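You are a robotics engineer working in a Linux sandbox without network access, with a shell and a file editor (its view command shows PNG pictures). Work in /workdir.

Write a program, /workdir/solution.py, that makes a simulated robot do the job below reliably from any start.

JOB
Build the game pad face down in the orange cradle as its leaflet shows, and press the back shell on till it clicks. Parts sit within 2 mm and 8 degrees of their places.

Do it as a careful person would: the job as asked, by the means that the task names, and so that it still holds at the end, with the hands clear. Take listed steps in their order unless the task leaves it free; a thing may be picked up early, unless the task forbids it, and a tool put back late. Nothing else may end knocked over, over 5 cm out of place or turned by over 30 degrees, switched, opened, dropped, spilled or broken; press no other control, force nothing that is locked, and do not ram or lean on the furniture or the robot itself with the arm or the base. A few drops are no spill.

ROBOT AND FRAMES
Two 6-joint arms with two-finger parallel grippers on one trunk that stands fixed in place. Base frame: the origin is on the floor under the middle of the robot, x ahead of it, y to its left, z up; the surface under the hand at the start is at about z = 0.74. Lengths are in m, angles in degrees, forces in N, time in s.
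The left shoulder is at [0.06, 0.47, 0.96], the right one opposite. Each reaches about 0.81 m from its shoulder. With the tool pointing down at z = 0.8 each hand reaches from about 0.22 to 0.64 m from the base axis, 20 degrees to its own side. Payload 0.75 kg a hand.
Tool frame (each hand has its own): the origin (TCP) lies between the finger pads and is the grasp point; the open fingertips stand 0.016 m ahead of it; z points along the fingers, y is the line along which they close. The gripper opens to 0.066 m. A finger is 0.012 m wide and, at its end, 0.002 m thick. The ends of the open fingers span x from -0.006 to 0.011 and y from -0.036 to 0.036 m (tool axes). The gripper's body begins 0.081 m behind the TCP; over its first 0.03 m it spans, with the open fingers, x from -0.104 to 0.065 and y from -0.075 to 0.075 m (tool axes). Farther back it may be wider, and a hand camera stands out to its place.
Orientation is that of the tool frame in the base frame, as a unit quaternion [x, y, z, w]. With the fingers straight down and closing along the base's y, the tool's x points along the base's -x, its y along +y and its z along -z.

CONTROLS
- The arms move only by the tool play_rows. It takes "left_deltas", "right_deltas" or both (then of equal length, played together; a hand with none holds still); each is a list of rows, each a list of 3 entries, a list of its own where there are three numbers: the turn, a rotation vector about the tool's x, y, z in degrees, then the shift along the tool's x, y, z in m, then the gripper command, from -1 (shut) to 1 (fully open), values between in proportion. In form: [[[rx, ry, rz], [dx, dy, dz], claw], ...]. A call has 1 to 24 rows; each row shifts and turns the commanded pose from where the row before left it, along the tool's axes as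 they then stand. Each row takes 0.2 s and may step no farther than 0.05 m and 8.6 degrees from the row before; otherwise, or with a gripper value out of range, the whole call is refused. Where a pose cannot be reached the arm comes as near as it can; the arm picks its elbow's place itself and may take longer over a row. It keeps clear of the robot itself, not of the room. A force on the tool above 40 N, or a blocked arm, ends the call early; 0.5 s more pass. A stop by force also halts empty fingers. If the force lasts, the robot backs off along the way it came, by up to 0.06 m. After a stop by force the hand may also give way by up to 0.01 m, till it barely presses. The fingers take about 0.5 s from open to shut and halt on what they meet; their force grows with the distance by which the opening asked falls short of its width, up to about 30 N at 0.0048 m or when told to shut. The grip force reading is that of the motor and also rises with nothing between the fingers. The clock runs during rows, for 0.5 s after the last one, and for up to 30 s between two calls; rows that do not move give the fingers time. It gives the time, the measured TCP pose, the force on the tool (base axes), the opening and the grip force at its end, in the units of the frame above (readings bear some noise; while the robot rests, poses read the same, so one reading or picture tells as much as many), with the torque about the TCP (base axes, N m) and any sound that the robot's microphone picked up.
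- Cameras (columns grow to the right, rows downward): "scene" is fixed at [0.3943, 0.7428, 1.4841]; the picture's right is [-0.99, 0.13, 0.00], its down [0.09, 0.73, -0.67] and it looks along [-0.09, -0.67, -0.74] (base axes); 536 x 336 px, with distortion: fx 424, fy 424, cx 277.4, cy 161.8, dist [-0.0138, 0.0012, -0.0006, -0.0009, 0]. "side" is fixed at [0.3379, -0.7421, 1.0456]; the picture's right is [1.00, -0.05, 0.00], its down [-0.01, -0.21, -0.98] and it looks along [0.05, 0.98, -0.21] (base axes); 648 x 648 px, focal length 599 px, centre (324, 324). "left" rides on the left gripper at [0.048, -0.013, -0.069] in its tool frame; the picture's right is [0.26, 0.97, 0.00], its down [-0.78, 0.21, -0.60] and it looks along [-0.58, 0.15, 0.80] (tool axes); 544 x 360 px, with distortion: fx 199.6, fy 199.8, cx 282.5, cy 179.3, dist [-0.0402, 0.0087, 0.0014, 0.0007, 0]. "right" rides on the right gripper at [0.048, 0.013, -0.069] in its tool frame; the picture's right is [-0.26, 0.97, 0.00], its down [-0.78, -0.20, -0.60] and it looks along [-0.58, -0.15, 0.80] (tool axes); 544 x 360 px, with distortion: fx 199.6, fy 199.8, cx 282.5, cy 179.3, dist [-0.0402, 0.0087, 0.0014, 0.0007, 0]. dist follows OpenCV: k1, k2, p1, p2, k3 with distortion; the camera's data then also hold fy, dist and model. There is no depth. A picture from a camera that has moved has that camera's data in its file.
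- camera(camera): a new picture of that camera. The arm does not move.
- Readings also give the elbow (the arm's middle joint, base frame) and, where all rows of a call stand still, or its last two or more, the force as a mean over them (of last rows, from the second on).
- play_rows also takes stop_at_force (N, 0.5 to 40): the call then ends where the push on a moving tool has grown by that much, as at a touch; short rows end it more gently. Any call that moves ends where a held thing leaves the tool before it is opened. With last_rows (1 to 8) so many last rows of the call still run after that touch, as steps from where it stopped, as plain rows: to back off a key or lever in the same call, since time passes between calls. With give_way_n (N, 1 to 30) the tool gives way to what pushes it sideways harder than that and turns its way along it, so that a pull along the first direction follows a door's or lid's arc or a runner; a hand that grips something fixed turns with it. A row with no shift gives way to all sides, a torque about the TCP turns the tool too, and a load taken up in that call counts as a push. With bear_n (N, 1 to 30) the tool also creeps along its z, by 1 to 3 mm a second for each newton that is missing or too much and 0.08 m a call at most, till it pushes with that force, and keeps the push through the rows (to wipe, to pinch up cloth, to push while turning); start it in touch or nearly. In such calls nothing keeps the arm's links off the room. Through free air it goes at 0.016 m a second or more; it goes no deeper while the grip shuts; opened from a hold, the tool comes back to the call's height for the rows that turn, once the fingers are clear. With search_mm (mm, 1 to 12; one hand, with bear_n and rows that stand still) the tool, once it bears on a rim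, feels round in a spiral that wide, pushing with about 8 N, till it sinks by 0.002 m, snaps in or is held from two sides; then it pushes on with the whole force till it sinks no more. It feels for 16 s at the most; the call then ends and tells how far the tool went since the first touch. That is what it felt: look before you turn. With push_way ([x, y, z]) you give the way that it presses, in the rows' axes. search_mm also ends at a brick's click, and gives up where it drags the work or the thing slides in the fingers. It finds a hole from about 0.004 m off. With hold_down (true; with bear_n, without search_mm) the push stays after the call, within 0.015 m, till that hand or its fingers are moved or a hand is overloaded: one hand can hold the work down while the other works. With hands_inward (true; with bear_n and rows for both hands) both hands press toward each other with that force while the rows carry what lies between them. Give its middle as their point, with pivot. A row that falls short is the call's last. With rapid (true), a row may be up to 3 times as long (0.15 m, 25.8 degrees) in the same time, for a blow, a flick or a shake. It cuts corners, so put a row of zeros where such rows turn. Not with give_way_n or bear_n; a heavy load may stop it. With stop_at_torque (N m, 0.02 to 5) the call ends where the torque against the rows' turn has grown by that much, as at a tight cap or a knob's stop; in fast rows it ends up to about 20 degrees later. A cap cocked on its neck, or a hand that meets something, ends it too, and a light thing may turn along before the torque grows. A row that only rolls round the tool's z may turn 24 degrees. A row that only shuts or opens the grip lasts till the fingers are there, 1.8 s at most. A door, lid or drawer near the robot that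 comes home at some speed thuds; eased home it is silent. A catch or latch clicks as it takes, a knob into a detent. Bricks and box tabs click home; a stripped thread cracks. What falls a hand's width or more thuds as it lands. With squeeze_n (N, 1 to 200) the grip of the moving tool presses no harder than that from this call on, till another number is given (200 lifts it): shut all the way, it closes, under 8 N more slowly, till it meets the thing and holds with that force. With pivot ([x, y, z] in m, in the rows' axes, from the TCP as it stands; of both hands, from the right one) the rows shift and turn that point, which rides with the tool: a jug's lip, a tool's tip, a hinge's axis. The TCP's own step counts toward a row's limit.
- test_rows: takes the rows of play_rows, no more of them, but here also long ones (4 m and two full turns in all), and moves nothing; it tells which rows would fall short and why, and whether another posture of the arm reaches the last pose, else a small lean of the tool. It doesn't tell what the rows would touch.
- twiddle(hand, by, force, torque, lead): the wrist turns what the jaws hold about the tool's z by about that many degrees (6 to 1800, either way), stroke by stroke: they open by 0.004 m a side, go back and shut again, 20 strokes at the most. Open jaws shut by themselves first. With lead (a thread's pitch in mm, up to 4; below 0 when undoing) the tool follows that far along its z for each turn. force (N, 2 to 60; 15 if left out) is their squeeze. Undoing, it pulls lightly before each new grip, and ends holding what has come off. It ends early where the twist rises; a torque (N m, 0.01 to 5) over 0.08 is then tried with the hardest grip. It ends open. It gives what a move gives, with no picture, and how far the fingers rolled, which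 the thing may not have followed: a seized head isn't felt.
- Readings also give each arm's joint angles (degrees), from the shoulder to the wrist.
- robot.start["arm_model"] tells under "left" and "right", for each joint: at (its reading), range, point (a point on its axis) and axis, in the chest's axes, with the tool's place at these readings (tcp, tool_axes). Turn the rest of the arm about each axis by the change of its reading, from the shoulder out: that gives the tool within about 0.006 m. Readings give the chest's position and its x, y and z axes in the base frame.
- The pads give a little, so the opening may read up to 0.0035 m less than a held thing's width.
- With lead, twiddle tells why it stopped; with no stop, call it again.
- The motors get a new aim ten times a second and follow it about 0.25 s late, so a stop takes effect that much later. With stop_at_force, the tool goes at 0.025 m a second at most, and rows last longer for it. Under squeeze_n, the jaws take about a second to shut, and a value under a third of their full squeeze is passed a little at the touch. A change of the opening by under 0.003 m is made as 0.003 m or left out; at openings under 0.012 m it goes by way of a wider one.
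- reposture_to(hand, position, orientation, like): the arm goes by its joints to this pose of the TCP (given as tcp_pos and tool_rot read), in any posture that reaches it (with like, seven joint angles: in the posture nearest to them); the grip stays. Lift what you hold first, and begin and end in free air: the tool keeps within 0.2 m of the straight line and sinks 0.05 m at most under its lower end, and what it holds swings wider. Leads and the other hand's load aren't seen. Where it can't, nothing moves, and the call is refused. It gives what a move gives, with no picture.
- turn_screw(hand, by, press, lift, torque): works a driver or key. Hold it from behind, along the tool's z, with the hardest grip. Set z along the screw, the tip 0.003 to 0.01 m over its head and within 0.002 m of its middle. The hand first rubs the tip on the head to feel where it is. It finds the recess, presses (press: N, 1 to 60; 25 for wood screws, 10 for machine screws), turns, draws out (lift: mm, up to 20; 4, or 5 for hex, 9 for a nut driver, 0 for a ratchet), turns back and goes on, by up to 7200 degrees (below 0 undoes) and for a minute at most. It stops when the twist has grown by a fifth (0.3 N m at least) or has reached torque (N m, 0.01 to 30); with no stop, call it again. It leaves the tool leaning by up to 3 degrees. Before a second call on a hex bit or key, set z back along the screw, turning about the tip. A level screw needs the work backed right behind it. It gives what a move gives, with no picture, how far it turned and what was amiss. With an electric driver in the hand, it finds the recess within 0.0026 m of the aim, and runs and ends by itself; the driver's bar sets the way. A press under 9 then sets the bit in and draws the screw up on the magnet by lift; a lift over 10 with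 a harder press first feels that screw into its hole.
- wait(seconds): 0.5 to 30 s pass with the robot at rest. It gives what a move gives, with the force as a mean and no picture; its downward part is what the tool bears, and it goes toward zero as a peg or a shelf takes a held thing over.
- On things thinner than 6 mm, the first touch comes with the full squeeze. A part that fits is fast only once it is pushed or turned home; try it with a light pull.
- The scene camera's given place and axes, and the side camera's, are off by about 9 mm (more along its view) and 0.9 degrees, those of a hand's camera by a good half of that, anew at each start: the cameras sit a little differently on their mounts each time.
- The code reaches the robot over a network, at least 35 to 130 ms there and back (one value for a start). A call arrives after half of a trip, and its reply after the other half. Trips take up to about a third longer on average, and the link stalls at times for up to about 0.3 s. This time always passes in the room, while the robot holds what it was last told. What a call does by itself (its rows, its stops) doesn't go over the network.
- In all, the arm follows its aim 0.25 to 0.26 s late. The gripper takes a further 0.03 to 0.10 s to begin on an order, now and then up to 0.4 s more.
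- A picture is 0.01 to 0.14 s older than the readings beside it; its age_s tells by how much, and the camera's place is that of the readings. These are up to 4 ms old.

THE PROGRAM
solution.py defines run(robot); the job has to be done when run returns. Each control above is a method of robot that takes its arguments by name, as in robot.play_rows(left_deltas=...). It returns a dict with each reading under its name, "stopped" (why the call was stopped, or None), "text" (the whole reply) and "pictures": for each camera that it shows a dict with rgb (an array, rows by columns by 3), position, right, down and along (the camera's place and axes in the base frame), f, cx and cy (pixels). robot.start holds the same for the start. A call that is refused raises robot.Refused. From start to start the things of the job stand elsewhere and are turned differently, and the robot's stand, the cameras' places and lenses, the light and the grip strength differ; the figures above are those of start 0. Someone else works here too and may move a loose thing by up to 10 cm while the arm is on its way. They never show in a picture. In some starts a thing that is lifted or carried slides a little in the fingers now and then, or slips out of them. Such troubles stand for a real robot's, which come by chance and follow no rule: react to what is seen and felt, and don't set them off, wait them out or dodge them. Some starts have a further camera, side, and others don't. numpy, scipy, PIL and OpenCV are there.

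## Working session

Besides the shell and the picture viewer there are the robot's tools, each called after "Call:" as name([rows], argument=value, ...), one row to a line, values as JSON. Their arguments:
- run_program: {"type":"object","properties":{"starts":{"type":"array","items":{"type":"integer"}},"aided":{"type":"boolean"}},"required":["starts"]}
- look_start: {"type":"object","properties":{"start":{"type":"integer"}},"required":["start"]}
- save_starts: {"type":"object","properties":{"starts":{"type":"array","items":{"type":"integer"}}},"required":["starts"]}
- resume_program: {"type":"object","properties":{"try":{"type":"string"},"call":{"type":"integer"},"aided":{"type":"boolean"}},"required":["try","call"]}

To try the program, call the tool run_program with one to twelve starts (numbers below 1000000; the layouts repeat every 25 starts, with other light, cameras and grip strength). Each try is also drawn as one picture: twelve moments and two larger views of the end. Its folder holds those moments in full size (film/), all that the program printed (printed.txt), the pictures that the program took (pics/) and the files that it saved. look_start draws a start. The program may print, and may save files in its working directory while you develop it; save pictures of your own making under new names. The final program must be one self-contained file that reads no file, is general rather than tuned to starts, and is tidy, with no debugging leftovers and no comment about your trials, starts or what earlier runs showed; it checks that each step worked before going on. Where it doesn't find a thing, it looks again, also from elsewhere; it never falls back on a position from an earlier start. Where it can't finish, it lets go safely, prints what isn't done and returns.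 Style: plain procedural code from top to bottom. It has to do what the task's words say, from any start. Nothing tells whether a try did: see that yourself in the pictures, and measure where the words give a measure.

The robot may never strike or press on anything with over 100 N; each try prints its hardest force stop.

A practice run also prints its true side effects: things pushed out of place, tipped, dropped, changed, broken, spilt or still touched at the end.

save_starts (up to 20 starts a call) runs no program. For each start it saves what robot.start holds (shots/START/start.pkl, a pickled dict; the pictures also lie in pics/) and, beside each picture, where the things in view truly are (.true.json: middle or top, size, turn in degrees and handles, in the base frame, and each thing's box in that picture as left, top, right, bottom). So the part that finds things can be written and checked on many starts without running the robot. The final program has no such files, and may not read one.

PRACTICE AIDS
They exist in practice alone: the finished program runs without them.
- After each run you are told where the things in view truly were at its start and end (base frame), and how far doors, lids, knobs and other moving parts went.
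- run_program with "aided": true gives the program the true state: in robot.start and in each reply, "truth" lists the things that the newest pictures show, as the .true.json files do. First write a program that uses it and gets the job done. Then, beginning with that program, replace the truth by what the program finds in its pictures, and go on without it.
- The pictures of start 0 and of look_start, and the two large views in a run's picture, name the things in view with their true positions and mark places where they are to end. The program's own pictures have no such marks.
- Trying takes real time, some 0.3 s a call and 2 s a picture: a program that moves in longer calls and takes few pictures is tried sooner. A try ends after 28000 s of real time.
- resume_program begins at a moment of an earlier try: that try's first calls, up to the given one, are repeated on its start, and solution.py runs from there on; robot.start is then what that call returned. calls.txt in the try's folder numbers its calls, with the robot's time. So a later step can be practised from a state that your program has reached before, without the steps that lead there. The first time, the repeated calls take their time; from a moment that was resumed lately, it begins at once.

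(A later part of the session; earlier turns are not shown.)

```bash
cd /workdir && ls -R . | head -150
```

```text
.:
exp
pics
runs
shots
solution.py
src
start0
tools
v

./exp:
base.py
e1.py
e2.py
he5.pkl
k6left.pkl
k6right.pkl
par.json
pmodels.py
sh5.pkl
t1.py
t2.py
t3.py
t4.py
t5.py
t6.py
t7.py
t8.py
t9.py

./pics:

./runs:
003_start7
004_start18
005_start1
006_start8

./runs/003_start7:
pics

./runs/003_start7/pics:
000_left.json
000_left.png
000_right.json
000_right.png
000_scene.json
000_scene.png
000_side.json
000_side.png

./runs/004_start18:
calls.txt
film
film.png
pics
printed.txt
solution.py

./runs/004_start18/film:
00_0s.png
01_5s.png
02_5s.png
03_10s.png
04_16s.png
05_21s.png
06_21s.png
07_27s.png
08_32s.png
09_39s.png
10_39s.png
11_39s.png

./runs/004_start18/pics:
000_left.json
000_left.png
000_right.json
000_right.png
000_scene.json
000_scene.png
000_side.json
000_side.png
041_left.json
041_left.png
047_left.json
047_left.png
050_left.json
050_left.png
053_left.json
053_left.png
056_left.json
056_left.png
060_left.json
060_left.png
066_right.json
066_right.png
069_right.json
069_right.png
072_right.json
072_right.png
075_right.json
075_right.png

./runs/005_start1:
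calls.txt
film
film.png
log.pkl
pics
printed.txt
solution.py

./runs/005_start1/film:
00_0s.png
01_22s.png
02_39s.png
03_62s.png
04_86s.png
05_109s.png
06_129s.png
07_162s.png
08_205s.png
09_254s.png
10_300s.png
11_352s.png

./runs/005_start1/pics:
000_left.json
000_left.png
000_right.json
000_right.png
000_scene.json
000_scene.png
000_side.json
000_side.png
003_scene.json
003_scene.png
004_side.json
004_side.png
007_left.json
007_left.png
009_left.json
009_left.png
012_left.json
012_left.png
014_left.json
014_left.png
016_left.json
```

```bash
cd /workdir && cat src/a_kin.py src/b_mesh.py
```

```text
from types import SimpleNamespace

import cv2
import numpy as np
from scipy.spatial.transform import Rotation

MM = 0.001
TABLE_Z = 0.74
HANDS = ("left", "right")


# ---------------------------------------------------------------- poses

def rot(axis, degrees):
    c, s = np.cos(np.radians(degrees)), np.sin(np.radians(degrees))
    i, j = {"x": (1, 2), "y": (2, 0), "z": (0, 1)}[axis]
    pose = np.eye(4)
    pose[i, i], pose[i, j], pose[j, i], pose[j, j] = c, -s, s, c
    return pose


def shift(x, y, z):
    pose = np.eye(4)
    pose[:3, 3] = x, y, z
    return pose


def make_pose(axes, origin):
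    pose = np.eye(4)
    pose[:3, :3], pose[:3, 3] = axes, origin
    return pose


def inverse(pose):
    return make_pose(pose[:3, :3].T, -pose[:3, :3].T @ pose[:3, 3])


def apply(pose, points):
    return np.asarray(points) @ pose[:3, :3].T + pose[:3, 3]


def from_twist(twist):
    """Pose of a rotation vector (radians) followed by a translation."""
    return make_pose(cv2.Rodrigues(np.array(twist[:3], float))[0], twist[3:])


def to_twist(pose):
    return np.r_[Rotation.from_matrix(pose[:3, :3]).as_rotvec(), pose[:3, 3]]


def norm(vector):
    return float(np.linalg.norm(vector))


def wrap(degrees, period=360.0):
    return (degrees + period / 2) % period - period / 2


def yaw_of(pose):
    return float(np.degrees(np.arctan2(pose[1, 0], pose[0, 0])))


def tilt_of(pose):
    return float(np.degrees(np.arccos(np.clip(pose[2, 2], -1, 1))))


def angle_between(a, b):
    return float(np.degrees(np.arccos(np.clip((np.sum(a[:3, :3] * b[:3, :3]) - 1) / 2, -1, 1))))


# ---------------------------------------------------------------- arm kinematics

SHOULDER = {"left": np.array([0.06, 0.47, 0.96]), "right": np.array([0.06, -0.47, 0.96])}
MIRROR = {"left": np.array([-1, 1, 1, -1, 1, -1]), "right": np.ones(6)}
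UPPER_ARM, FOREARM, HAND_LENGTH, UPPER_ARM_BEND = 0.3059, 0.3, 0.2, 11.23
JOINT_LOW = np.array([-175.0, -104.0, 14.5, -175.0, -105.0, -175.0])
JOINT_HIGH = np.array([175.0, 70.0, 178.0, 175.0, 126.0, 175.0])


def forward(hand, q):
    """Tool pose for the six moving joints (degrees, signs as on the right arm)."""
    upper, fore = np.radians(q[1] + UPPER_ARM_BEND), np.radians(q[1] + q[2])
    wrist = shift(UPPER_ARM * np.sin(upper) + FOREARM * np.sin(fore), 0,
                  UPPER_ARM * np.cos(upper) + FOREARM * np.cos(fore))
    return (shift(*SHOULDER[hand]) @ rot("z", q[0]) @ wrist @ rot("y", q[1] + q[2]) @ rot("z", q[3])
            @ rot("y", q[4]) @ rot("z", q[5]) @ shift(0, 0, HAND_LENGTH))


def joints_for(hand, pose):
    """Joint angles (elbow up) that give a tool pose, or None if it is too far away."""
    wrist = pose[:3, 3] - HAND_LENGTH * pose[:3, 2] - SHOULDER[hand]
    cosine = (wrist @ wrist - UPPER_ARM ** 2 - FOREARM ** 2) / (2 * UPPER_ARM * FOREARM)
    if abs(cosine) > 1:
        return None
    bend = np.arccos(cosine)
    upper = (np.arctan2(np.hypot(wrist[0], wrist[1]), wrist[2])
             - np.arctan2(FOREARM * np.sin(bend), UPPER_ARM + FOREARM * cosine))
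    waist = np.degrees(np.arctan2(wrist[1], wrist[0]))
    shoulder, elbow = np.degrees(upper) - UPPER_ARM_BEND, np.degrees(bend) + UPPER_ARM_BEND
    m = (rot("z", waist) @ rot("y", shoulder + elbow))[:3, :3].T @ pose[:3, :3]
    wrist_angles = np.arctan2(m[1, 2], m[0, 2]), np.arccos(np.clip(m[2, 2], -1, 1)), np.arctan2(m[2, 1], -m[2, 0])
    return np.r_[waist, shoulder, elbow, np.degrees(wrist_angles)]


# ---------------------------------------------------------------- shapes (mm, in each thing's own frame)

def box(length, width, x=0.0, y=0.0):
    return np.array([(1, -1), (1, 1), (-1, 1), (-1, -1)]) * (length / 2, width / 2) + (x, y)


def circle(diameter, x=0.0, y=0.0, corners=24):
    angles = np.arange(corners) * 2 * np.pi / corners
    return np.c_[np.cos(angles), np.sin(angles)] * diameter / 2 + (x, y)


def rounded(length, width, radius, x=0.0, y=0.0):
    angles = np.radians(np.add.outer([-90, 0, 90, 180], np.linspace(0, 90, 5))).ravel()
    centres = np.repeat(box(length - 2 * radius, width - 2 * radius, x, y), 5, axis=0)
    return centres + radius * np.c_[np.cos(angles), np.sin(angles)]


def cross(span, arm, x=0.0, y=0.0):
    corners = np.outer(1j ** np.arange(4), [span - arm * 1j, span + arm * 1j, arm + arm * 1j]).ravel() / 2
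    return np.c_[corners.real + x, corners.imag + y]


def at_height(outline, z):
    return np.c_[outline, np.full(len(outline), z)]


def walls(lower, upper):
    return [[np.array([lower[i - 1], lower[i], upper[i], upper[i - 1]])] for i in range(len(lower))]


def loft(colour, levels, holes=()):
    """Faces of a solid through (outline, height) levels, with holes right through it."""
    rings = [at_height(outline, z) for outline, z in levels]
    low = [at_height(hole, levels[0][1]) for hole in holes]
    high = [at_height(hole, levels[-1][1]) for hole in holes]
    faces = [[rings[-1]] + high, [rings[0][::-1]] + low]
    for lower, upper in zip(rings, rings[1:]):
        faces += walls(lower, upper)
    for lower, upper in zip(low, high):
        faces += walls(lower[::-1], upper[::-1])
    return [(colour, loops) for loops in faces]


def slab(colour, outline, bottom, top, holes=()):
    return loft(colour, [(outline, bottom), (outline, top)], holes)


def make_mesh(faces):
    """Arrays (m) of the edges and planes of a list of (colour, loops) faces."""
    loops = [(i, loop * MM) for i, (_, face) in enumerate(faces) for loop in face]
    normal = np.array([np.cross(face[0], np.roll(face[0], -1, axis=0)).sum(axis=0) for _, face in faces])
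    return SimpleNamespace(
        start=np.vstack([loop for _, loop in loops]),
        end=np.vstack([np.roll(loop, -1, axis=0) for _, loop in loops]),
        face=np.concatenate([np.full(len(loop), i) for i, loop in loops]),
        normal=normal / np.linalg.norm(normal, axis=1, keepdims=True),
        middle=np.array([face[0].mean(axis=0) * MM for _, face in faces]),
        paint=np.array([list(PAINT).index(colour) for colour, _ in faces]))
```

```bash
cd /workdir && cat src/d_vision.py
```

```text
# ---------------------------------------------------------------- drawing the model as a camera would see it

FINE = 2
FINGERS = -2
MAT = -1


def make_view(picture):
    """The picture without lens distortion, at FINE times its size."""
    rows, columns = picture["rgb"].shape[:2]
    lens = np.array([[picture["f"], 0, picture["cx"]], [0, picture.get("fy", picture["f"]), picture["cy"]], [0, 0, 1]])
    focal, centre = picture["f"] * FINE, np.array([picture["cx"], picture["cy"]]) * FINE
    lens[:2, 2] -= PIXEL_CENTRE
    ideal = np.array([[focal, 0, centre[0]], [0, focal, centre[1]], [0, 0, 1]])
    maps = cv2.initUndistortRectifyMap(lens, np.array(picture.get("dist", np.zeros(5)), float), None, ideal,
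                                       (columns * FINE, rows * FINE), cv2.CV_32FC1)
    image = cv2.remap(picture["rgb"].astype(np.float32), *maps, cv2.INTER_CUBIC, borderMode=cv2.BORDER_REPLICATE)
    return SimpleNamespace(image=image, focal=focal, centre=centre, size=np.array(image.shape[1::-1]))


def project(view, points):
    return points[..., :2] / np.maximum(points[..., 2:], 0.002) * view.focal + view.centre


def rays(view, pixels):
    return np.concatenate([(pixels - view.centre) / view.focal, np.ones(np.shape(pixels)[:-1] + (1,))], axis=-1)


def counted(first, counts):
    """Which run each entry belongs to, and its value, for runs first, first + 1, ... of these lengths."""
    run = np.repeat(np.arange(len(counts)), counts)
    return run, np.arange(len(run)) + np.repeat(first - np.cumsum(counts) + counts, counts)


def render(view, bodies, corner, size, zoom=1.0):
    """Rasterise (owner, mesh, pose in the camera) bodies: the face and 1 / depth at each pixel of a window."""
    width, height = int(size[0] * zoom), int(size[1] * zoom)
    lens = SimpleNamespace(focal=view.focal * zoom, centre=(view.centre - corner + 0.5) * zoom - 0.5)
    nearest = np.zeros(width * height, np.int64)
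    owners, paints, normals = [[MAT]], [[0]], [np.zeros((1, 3))]
    for owner, mesh, pose in bodies:
        normal = mesh.normal @ pose[:3, :3].T
        offset = np.sum(normal * apply(pose, mesh.middle), axis=1)
        facing = offset[mesh.face] < -1e-6
        a, b, face = apply(pose, mesh.start[facing]), apply(pose, mesh.end[facing]), mesh.face[facing]
        cut = (a[:, 2] < 0.002) != (b[:, 2] < 0.002)
        knee = a[cut] + (b[cut] - a[cut]) * (0.002 - a[cut, 2:]) / (b[cut, 2:] - a[cut, 2:])
        a, b = project(lens, np.vstack([a[~cut], a[cut], knee])), project(lens, np.vstack([b[~cut], knee, b[cut]]))
        face = np.r_[face[~cut], face[cut], face[cut]]
        ends = np.clip(np.ceil(np.sort(np.c_[a[:, 1], b[:, 1]])), 0, height).astype(int)
        edge, row = counted(ends[:, 0], ends[:, 1] - ends[:, 0])
        x = a[edge, 0] + (row - a[edge, 1]) * (b - a)[edge, 0] / (b - a)[edge, 1]
        order = np.lexsort((x, row, face[edge]))
        x = np.clip(np.ceil(x[order]), 0, width).astype(int).reshape(-1, 2)
        row, face = row[order[::2]], face[edge[order[::2]]]
        plane = normal[face] / offset[face, None] * 1e7
        near = np.sum(plane * rays(lens, np.c_[x[:, 0], row]), axis=1).astype(np.int64) << 16
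        slope = (plane[:, 0] / lens.focal).astype(np.int64) << 16
        span, step = counted(0, x[:, 1] - x[:, 0])
        np.maximum.at(nearest, (row * width + x[:, 0])[span] + step,
                      (near + face + sum(map(len, owners)))[span] + slope[span] * step)
        owners.append([owner] * len(normal))
        paints.append(mesh.paint)
        normals.append(normal)
    nearest = nearest.reshape(height, width)
    return SimpleNamespace(face=(nearest & 0xFFFF).astype(np.int32), near=(nearest >> 16).astype(np.float32) / 1e7,
                           owner=np.concatenate(owners), paint=np.concatenate(paints), normal=np.vstack(normals))


def shade(drawing, up):
    """Expected colour of each face under light from above."""
    level = np.where(drawing.owner == MAT, 1.0, drawing.normal @ up)
    return (np.array(list(PAINT.values()))[drawing.paint] * (0.6 + 0.4 * level[:, None])).astype(np.float32)


def sums_by(index, values, count):
    return np.stack([np.bincount(index, values[:, c], count) for c in range(values.shape[1])], axis=1)


def adapt_colours(drawing, colour, image, inner):
    """Face colours as the picture shows them at the inner pixels; thin faces follow others of their paint."""
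    face = drawing.face[inner]
    seen, area = sums_by(face, image[inner], len(colour)), np.bincount(face, minlength=len(colour))[:, None]
    expected = colour * area
    gain = (seen.sum() + 1) / (expected.sum() + 1)
    paint_gain = ((sums_by(drawing.paint, seen, len(PAINT)) + 500 * gain)
                  / (sums_by(drawing.paint, expected, len(PAINT)) + 500))
    return ((seen + 6 * colour * paint_gain[drawing.paint]) / (area + 6)).astype(np.float32)


def grow(mask, pixels):
    return cv2.dilate(mask.astype(np.uint8), np.ones((2 * pixels + 1,) * 2, np.uint8)) > 0


def slopes(image):
    return cv2.Sobel(image, cv2.CV_32F, 1, 0, scale=1 / 8), cv2.Sobel(image, cv2.CV_32F, 0, 1, scale=1 / 8)


def window_for(view, bodies, owner, margin):
    """Corner and size of the part of the picture round a body, or None if it is out of view."""
    points = np.vstack([apply(pose, mesh.start) for who, mesh, pose in bodies if who == owner])
    pixels = project(view, points)
    low = np.maximum(pixels.min(axis=0) - margin, 0).astype(int) // 4 * 4
    high = np.minimum(pixels.max(axis=0) + margin, view.size).astype(int) // 4 * 4
    return (low, high - low) if points[:, 2].max() > 0.02 and np.all(high - low >= 16) else None


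def cut_out(view, corner, size):
    return view.image[corner[1]:corner[1] + size[1], corner[0]:corner[0] + size[0]]


# ---------------------------------------------------------------- matching the drawing to the picture

def edge_field(image):
    """Colour gradients, saturated so that faint and strong edges count nearly alike."""
    field = np.dstack(slopes(cv2.GaussianBlur(image, (0, 0), 0.9)))
    return field / np.sqrt(np.sum(field ** 2, axis=2, keepdims=True) + 36)


def best_shift(view, bodies, owner, up, reach):
    """Slide the drawn body over the picture by up to reach pixels: the best score and its shift."""
    window = window_for(view, bodies, owner, 8)
    if window is None:
        return 0.0, np.zeros(2)
    corner, size = window
    step = 4 if size.prod() > 60000 else 2
    reach = int(np.ceil(reach / step))
    drawing = render(view, bodies, corner, size, 2 / step)
    who = drawing.owner[drawing.face[::2, ::2]]
    drawn = edge_field(cv2.resize(shade(drawing, up)[drawing.face], None, fx=0.5, fy=0.5, interpolation=cv2.INTER_AREA))
    drawn *= (grow(who == owner, 1) & ~(grow(who == FINGERS, 2) & (owner != FINGERS)))[..., None]
    around = size + 2 * reach * step
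    seen = cv2.getRectSubPix(view.image, tuple(map(int, around)), tuple(map(float, corner + (size - 1) / 2)))
    seen = edge_field(cv2.resize(seen, tuple(map(int, around // step)), interpolation=cv2.INTER_AREA))
    score = sum(cv2.matchTemplate(seen[..., c:c + 3].copy(), drawn[..., c:c + 3].copy(), cv2.TM_CCORR) for c in (0, 3))
    row, column = np.unravel_index(score.argmax(), score.shape)
    return float(score.max() / (np.sum(drawn ** 2) + 5)), (np.array([column, row]) - reach) * step


def profiles(image, pixels, normals, half):
    """Colour slopes across edges, averaged a little along them."""
    across = np.arange(-half - 1, half + 2)[None, :, None] * normals[:, None]
    total = 0
    for side in (-2, 0, 2):
        places = (pixels[:, None] + across + side * normals[:, None, ::-1] * (1, -1)).astype(np.float32)
        total = total + cv2.remap(image, places, None, cv2.INTER_LINEAR, borderMode=cv2.BORDER_REPLICATE)
    return (total[:, 2:] - total[:, :-2]) / 6


def match_edges(view, bodies, owner, up, reach, adapt):
    """Points on the body's drawn edges, and how well the picture fits at each offset across them."""
    window = window_for(view, bodies, owner, 14)
    if window is None:
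        return None
    corner, size = window
    drawing = render(view, bodies, corner, size)
    colour = shade(drawing, up)
    sharp = colour[drawing.face]
    jump = np.zeros(drawing.face.shape, bool)
    jump[:, 1:] |= cv2.transform(cv2.absdiff(sharp[:, 1:], sharp[:, :-1]), np.ones((1, 3))) > 18
    jump[1:] |= cv2.transform(cv2.absdiff(sharp[1:], sharp[:-1]), np.ones((1, 3))) > 18
    who = drawing.owner[drawing.face]
    vague = drawing.paint[drawing.face] == list(PAINT).index("vague")
    usable = jump & grow(who == owner, 1) & ~grow(vague | (who == FINGERS) & (owner != FINGERS), 6)
    row, column = np.nonzero(usable[8:-8, 8:-8])
    keep = np.unique(row // 3 * size[0] + column // 3, return_index=True)[1]
    keep = keep[np.linspace(0, len(keep) - 1, min(len(keep), 1200)).astype(int)]
    row, column = row[keep] + 8, column[keep] + 8
    beside = np.array([(0, 0), (0, -1), (-1, 0)])
    side = beside[drawing.near[row[:, None] + beside[:, 0], column[:, None] + beside[:, 1]].argmax(axis=1)]
    row, column = row + side[:, 0], column + side[:, 1]
    own = who[row, column] == owner
    row, column = row[own], column[own]
    if len(row) < 12:
        return None
    inner = ~grow(jump, 2)
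    adapted = adapt_colours(drawing, colour, cut_out(view, corner, size), inner)
    faces = drawing.face[inner & (who == owner)]
    tint = np.median(np.linalg.norm(hue(adapted[faces]) - hue(colour[faces]), axis=1)) if len(faces) else 0.0
    colour = adapted if adapt else colour
    if size.prod() < 50000:
        drawn = cv2.resize(colour[render(view, bodies, corner, size, 2).face], None, fx=0.5, fy=0.5,
                           interpolation=cv2.INTER_AREA)
    else:
        drawn = colour[drawing.face]
    dx, dy = slopes(cv2.GaussianBlur(sharp, (0, 0), 1.5))
    patch = np.mgrid[-2:3, -2:3].reshape(2, 1, -1)
    dx, dy = (d[row[:, None] + patch[0], column[:, None] + patch[1]] for d in (dx, dy))
    angle = 0.5 * np.arctan2(2 * np.sum(dx * dy, axis=(1, 2)), np.sum(dx * dx - dy * dy, axis=(1, 2)))
    normals, pixels = np.c_[np.cos(angle), np.sin(angle)], np.c_[column, row].astype(float)
    taper = np.hanning(13)[1:-1].astype(np.float32)
    model = profiles(cv2.GaussianBlur(drawn, (0, 0), 1.4), pixels, normals, 5)
    seen = profiles(view.image, pixels + corner, normals, 5 + reach)
    seen = np.lib.stride_tricks.sliding_window_view(seen, len(taper), axis=1)
    shared = np.einsum("nsck,nkc->ns", seen, model * taper[:, None])
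    seen_power = np.einsum("nsck,nsck,k->ns", seen, seen, taper)
    model_power = np.einsum("nkc,nkc,k->n", model, model, taper)[:, None]
    fit = shared / np.sqrt((seen_power + 0.08 * model_power + 15) * (model_power + 15))
    points = rays(view, pixels + corner) / drawing.near[row, column, None]
    return SimpleNamespace(points=points, pixels=pixels + corner, normals=normals, fit=fit, tint=float(tint))


def hue(colours):
    """Colour regardless of brightness."""
    return (colours + 8) / np.sum(colours + 8, axis=-1, keepdims=True)


def edge_offsets(edges, expected, spread):
    """For each edge point the best fitting offset near the expected one, and how well it fits."""
    reach = edges.fit.shape[1] // 2
    before, fit, after = edges.fit[:, :-2], edges.fit[:, 1:-1], edges.fit[:, 2:]
    offsets = np.arange(1 - reach, reach) + 0.5 * (after - before) / np.maximum(2 * fit - before - after, 1e-6)
    merit = np.where((fit >= before) & (fit > after), fit, 0) / (1 + ((offsets - expected[:, None]) / spread) ** 2 / 4)
    best = np.arange(len(fit)), merit.argmax(axis=1)
    return np.where(merit[best] > 0, offsets[best], 0), np.where(merit[best] > 0, fit[best], 0)


def edge_motion(view, edges, pose, local):
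    """How far edge points have moved across their edges at this pose, and how that changes with the pose."""
    points = apply(pose, local)
    moved = np.sum((project(view, points) - edges.pixels) * edges.normals, axis=1)
    along = np.c_[edges.normals, -np.sum(edges.normals * points[:, :2], axis=1) / points[:, 2]]
    along = (along * view.focal / points[:, 2:]) @ pose[:3, :3]
    return moved, np.c_[np.cross(local, along), along]


def fit_pose(view, bodies, owner, up, pose, prior, doubt, passes=((10, False), (5, True), (4, True))):
    """Refine a body's pose in the camera from the picture's edges, given a prior pose and its covariance."""
    stiffness, drawn_at = np.linalg.inv(doubt), next(p for who, _, p in bodies if who == owner)
    for reach, adapt in passes:
        moved = [(who, mesh, pose @ inverse(drawn_at) @ p if who == owner else p) for who, mesh, p in bodies]
        edges = match_edges(view, moved, owner, up, reach, adapt)
        if edges is None:
            return None
        local = apply(inverse(pose), edges.points)
        noise = 0.6 ** 2 * (1 + len(local) / 100)
        for spread in np.geomspace(reach / 2, 0.7, 8):
            expected, jacobian = edge_motion(view, edges, pose, local)
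            offsets, fit = edge_offsets(edges, expected, spread)
            error = offsets - expected
            weight = np.clip(fit * 2 - 0.8, 0, 1) ** 2 / (1 + (error / spread / 1.5) ** 2) ** 2
            information = jacobian.T @ (jacobian * weight[:, None]) / noise
            pull = jacobian.T @ (weight * error) / noise
            step = np.linalg.solve(information + stiffness, pull - stiffness @ to_twist(inverse(prior) @ pose))
            pose = pose @ from_twist(step)
    good = (fit > 0.55) & (np.abs(error) < 1.5)
    return SimpleNamespace(pose=pose, information=information, pull=pull - information @ step, share=good.mean(),
                           count=int(good.sum()), tint=edges.tint, quality=float(weight.mean()),
                           edges=edges, local=local, error=error, weight=weight)
```

```bash
cd /workdir && cat exp/pmodels.py exp/par.json
```

```text
PIXEL_CENTRE=0.0
PAINT = {"mat": (96, 135, 116), "vague": (30, 30, 30), "finger": (30, 32, 30), "navy": (72, 80, 108), "cradle": (205, 125, 62),
         "steel": (170, 170, 170), "black": (58, 57, 60), "charcoal": (78, 78, 84), "yellow": (220, 185, 70),
         "orange": (225, 125, 55), "teal": (50, 155, 150), "purple": (130, 70, 175), "white": (215, 213, 205),
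         "grey": (145, 145, 150), "lime": (120, 190, 118), "pink": (222, 140, 160), "board": (55, 140, 85), "ring": (150,150,150)}
import json,os
P0=dict(
 shell=dict(L=168,W=58,R=11,ledge=14,lipL=164,lipW=54,lipR=9,H=18,inL=160,inW=50,inR=7,floor=2,blk=7,dx=42,dS=32,cS=26,cA=9,my=-7,mL=35,mW=13,mx=8.5,mhL=12,mhW=6.5,
   bx=-42,bS=34,bp=9,bD=11.5,rD=17,rH=.2,py=19,mpx=11,mpy=8,boD=6,boH=10,pD=3,pH=13,ptD=1.2,ptH=15,qx=72,qy=8,q2x=-72,q2y=8,qoD=8,qoH=15,qD=3.5,qH=20,qtD=1.5,qtH=23),
 cradle=dict(L=204,W=84,R=5,H=4,sx=94,sy=34,sD=7,sH=.8,rx=76,rL=14,rW=58,rH=10,ex=84.5,eT=5,eW=30,eH=18,eC=3,eCz=3,gx=70,gL=16,gy=29.5,gT=5,gH=18,cy=25,cL=6,cW=6,cH=10),
 button=dict(D=15,d=11,h=13,H=15),
 dkey=dict(D=30,S=25,A=8,h=13,H=15),
 mkey=dict(L=15,W=10,l=11,w=5.5,h=12,H=14),
 dpad=dict(L=38,W=46,R=3,H=2,py=19,hD=3.8,a=8.5,b=8.5,D=10,d=6.5,dH=3.6,pD=4,pH=4),
 bpad=dict(L=38,W=46,R=3,H=2,py=19,hD=3.8,a=9,b=9,D=10,d=6.5,dH=3.6,pD=4,pH=4),
 mpad=dict(L=36,W=26,R=3,H=2,px=11,py=8,hD=3.8,a=8.5,b=-6,D=10,d=6.5,dH=3.6,pD=4,pH=4),
 board=dict(L=153,W=43,R=3,H=1.6,qx=72,qy=8,q2x=-72,q2y=8,hD=4.2,cx=0,cy=13,cL=26,cW=13,cH=11,kx=40,ky=-5,kD=18,kH=5,ix=-38,iy=-6,iL=18,iW=6,iH=4),
 back=dict(L=168,W=58,R=11,h=15,tL=166,tW=56,tR=10,H=17),
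 finger=dict(tz=16,xa=-4,xb=6,t=2,y0=0,xc=-16,xd=18,t2=12,y2=0),
)
PAR={k:dict(v) for k,v in P0.items()}
if os.path.exists('/workdir/exp/par.json'):
    for k,v in json.load(open('/workdir/exp/par.json')).items(): PAR[k].update({a:b for a,b in v.items() if a in PAR[k]})
def pin(x,y,floor,boD,boH,D,H,tD,tH):
    return slab('navy',circle(boD,x,y,16),floor,boH)+loft('navy',[(circle(D,x,y,12),boH),(circle(D,x,y,12),H),(circle(tD,x,y,12),tH)])
def build(name,par=None,colour=None):
    p=SimpleNamespace(**(par or PAR[name]))
    if name=='shell':
        B=[(p.bx+i*p.bp,j*p.bp) for i,j in((1,-1),(-1,-1),(1,1),(-1,1))]
        bh=[circle(p.bD,*b) for b in B];mh=[box(p.mhL,p.mhW,s*p.mx,p.my) for s in(-1,1)];dh=[cross(p.cS,p.cA,p.dx)]
        inner=rounded(p.inL,p.inW,p.inR)
        f=slab('navy',rounded(p.L,p.W,p.R),0,p.ledge,[inner])+slab('navy',rounded(p.lipL,p.lipW,p.lipR),p.ledge,p.H,[inner])+slab('navy',inner,0,p.floor,bh+mh+dh)
        f+=slab('navy',rounded(p.dS,p.dS,1.5,p.dx),p.floor,p.blk,dh)+slab('navy',rounded(p.mL,p.mW,1.5,0,p.my),p.floor,p.blk,mh)+slab('navy',rounded(p.bS,p.bS,1.5,p.bx),p.floor,p.blk,bh)
        for b,h,c in zip(B,bh,colour or ['ring']*4): f+=slab(c,circle(p.rD,*b),p.blk,p.blk+p.rH,[h])
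        for x,y in[(p.dx,p.py),(p.dx,-p.py),(p.bx,p.py),(p.bx,-p.py),(p.mpx,p.mpy),(-p.mpx,p.mpy)]: f+=pin(x,y,p.floor,p.boD,p.boH,p.pD,p.pH,p.ptD,p.ptH)
        for x,y in[(p.qx,p.qy),(p.q2x,p.q2y)]: f+=pin(x,y,p.floor,p.qoD,p.qoH,p.qD,p.qH,p.qtD,p.qtH)
    if name=='cradle':
        f=slab('cradle',rounded(p.L,p.W,p.R),0,p.H)
        for s in(-1,1):
            f+=slab('cradle',box(p.rL,p.rW,s*p.rx),p.H,p.rH)+slab('cradle',box(p.cL,p.cW,0,s*p.cy),p.H,p.cH)
            e=box(p.eT,p.eW,s*(p.ex+p.eT/2));f+=loft('cradle',[(e,p.H),(e,p.eH-p.eCz),(box(p.eT-p.eC,p.eW,s*(p.ex+p.eT/2+p.eC/2)),p.eH)])
            for t in(-1,1):
                f+=slab('steel',circle(p.sD,s*p.sx,t*p.sy,16),p.H,p.H+p.sH)
                e=box(p.gL,p.gT,s*p.gx,t*(p.gy+p.gT/2));f+=loft('cradle',[(e,p.H),(e,p.gH-p.eCz),(box(p.gL,p.gT-p.eC,s*p.gx,t*(p.gy+p.gT/2+p.eC/2)),p.gH)])
    if name=='button': f=slab(colour,circle(p.d),0,p.h)+slab(colour,circle(p.D),p.h,p.H)
    if name=='dkey': f=slab('black',cross(p.S,p.A),0,p.h)+slab('black',circle(p.D,corners=32),p.h,p.H)
    if name=='mkey': f=slab('yellow',box(p.l,p.w),0,p.h)+slab('yellow',box(p.L,p.W),p.h,p.H)
    if name in('dpad','bpad','mpad'):
        c={'dpad':'grey','bpad':'lime','mpad':'pink'}[name]
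        H=[(p.px,p.py),(-p.px,p.py)] if name=='mpad' else [(0,p.py),(0,-p.py)]
        D={'dpad':[(p.a,0),(-p.a,0),(0,p.b),(0,-p.b)],'bpad':[(i*p.a,j*p.b) for i in(-1,1) for j in(-1,1)],'mpad':[(p.a,p.b),(-p.a,p.b)]}[name]
        f=slab(c,rounded(p.L,p.W,p.R),0,p.H,[circle(p.hD,*h,12) for h in H])
        for d in D: f+=loft(c,[(circle(p.D,*d,16),p.H),(circle(p.d,*d,16),p.dH)])+slab('black',circle(p.pD,*d,12),p.dH,p.pH)
    if name=='board':
        f=slab('board',rounded(p.L,p.W,p.R),0,p.H,[circle(p.hD,p.qx,p.qy,16),circle(p.hD,p.q2x,p.q2y,16)])
        f+=slab('white',box(p.cL,p.cW,p.cx,p.cy),p.H,p.cH)+slab('steel',circle(p.kD,p.kx,p.ky),p.H,p.kH)+slab('black',box(p.iL,p.iW,p.ix,p.iy),p.H,p.iH)
    if name=='back':
        o=rounded(p.L,p.W,p.R);f=loft('charcoal',[(o,0),(o,p.h),(rounded(p.tL,p.tW,p.tR),p.H)])
    if name=='finger':
        f=[];w=colour*500
        for s in(1,-1):
            o=lambda a,b,y,t:box(b-a,t,(a+b)/2,s*(w+y+t/2))
            f+=loft('finger',[(o(p.xc,p.xd,p.y2,p.t2),-20),(o(p.xa,p.xb,p.y0,p.t),p.tz)])
            f+=loft('vague',[(o(-26,24,7,27),-68),(o(-23,30,6,25),-51),(o(-19.5,28,5.3,21),-40),(o(-15.5,20,4.4,18),-30),(o(p.xc,p.xd,p.y2,p.t2),-20)])
    return make_mesh(f)
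{"finger": {"tz": 16.462, "xa": 0.006, "xb": 9.874, "t": 1.688, "y0": -0.06, "xc": -13.042, "xd": 17.119, "t2": 14.106, "y2": 3.488}, "shell": {"L": 168.0, "W": 58.09, "R": 12.875, "ledge": 13.961, "lipL": 162.224, "lipW": 52.312, "lipR": 9.983, "H": 16.635, "inL": 159.131, "inW": 49.137, "inR": 8.368, "floor": 3.021, "blk": 8.904, "dx": 45.003, "dS": 32.066, "cS": 26.693, "cA": 9.7, "my": -10.986, "mL": 38.058, "mW": 12.002, "mx": 9.508, "mhL": 12.459, "mhW": 6.048, "bx": -44.984, "bS": 38.092, "bp": 10.003, "bD": 12.03, "rD": 17.672, "rH": 0.2, "py": 19.009, "mpx": 11.991, "mpy": 3.006, "boD": 5.649, "boH": 11.55, "pD": 3.154, "pH": 12.267, "ptD": 1.697, "ptH": 16.134, "qx": 72.062, "qy": 5.986, "q2x": -71.978, "q2y": 6.002, "qoD": 8.06, "qoH": 16.145, "qD": 4.009, "qH": 21.051, "qtD": 2.134, "qtH": 23.0}, "board": {"L": 153.0, "W": 43.0, "R": 5.0, "H": 1.8, "qx": 72.0, "qy": 6.0, "q2x": -72.0, "q2y": 6.0, "hD": 4.65, "cx": 0.0, "cy": 11.0, "cL": 27.8, "cW": 13.8, "cH": 10.8, "kx": 38.0, "ky": -6.0, "kD": 20.0, "kH": 6.7, "ix": -36.0, "iy": -8.0, "iL": 20.0, "iW": 5.6, "iH": 5.0}, "dpad": {"L": 38.0, "W": 46.0, "R": 3.0, "H": 2.0, "py": 19.0, "hD": 3.7, "a": 10.015, "b": 9.502, "D": 11.4, "d": 5.8, "dH": 3.95, "pD": 4.8, "pH": 4.1}, "bpad": {"L": 38.0, "W": 46.0, "R": 3.0, "H": 2.0, "py": 19.0, "hD": 3.7, "a": 9.99, "b": 9.998, "D": 11.4, "d": 5.8, "dH": 3.95, "pD": 4.8, "pH": 4.1}, "mpad": {"L": 36.0, "W": 26.0, "R": 3.0, "H": 2.0, "px": 12.0, "py": 8.001, "hD": 3.7, "a": 9.505, "b": -6.01, "D": 11.4, "d": 5.8, "dH": 3.95, "pD": 4.8, "pH": 4.1}, "cradle": {"L": 200.0, "W": 84.0, "R": 6.0, "H": 5.0, "sx": 93.1, "sy": 34.0, "sD": 5.6, "sH": 1.2, "rx": 75.0, "rL": 18.0, "rW": 58.0, "rH": 11.0, "ex": 84.5, "eT": 7.0, "eW": 28.0, "eH": 17.4, "eC": 2.5, "eCz": 3.1, "gx": 64.1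, "gL": 16.0, "gy": 29.5, "gT": 7.0, "gH": 17.4, "cy": 25.6, "cL": 6.0, "cW": 6.6, "cH": 11.0}, "dkey": {"D": 30.0, "S": 25.135, "A": 8.246, "h": 12.411, "H": 14.611}, "mkey": {"L": 15.0, "W": 9.382, "l": 11.425, "w": 5.396, "h": 11.359, "H": 13.791}, "button": {"D": 15.0, "d": 11.007, "h": 12.407, "H": 14.358}, "back": {"L": 168.0, "W": 58.0, "R": 12.8, "h": 16.0, "tL": 167.6, "tW": 57.6, "tR": 12.8, "H": 16.8}}
```

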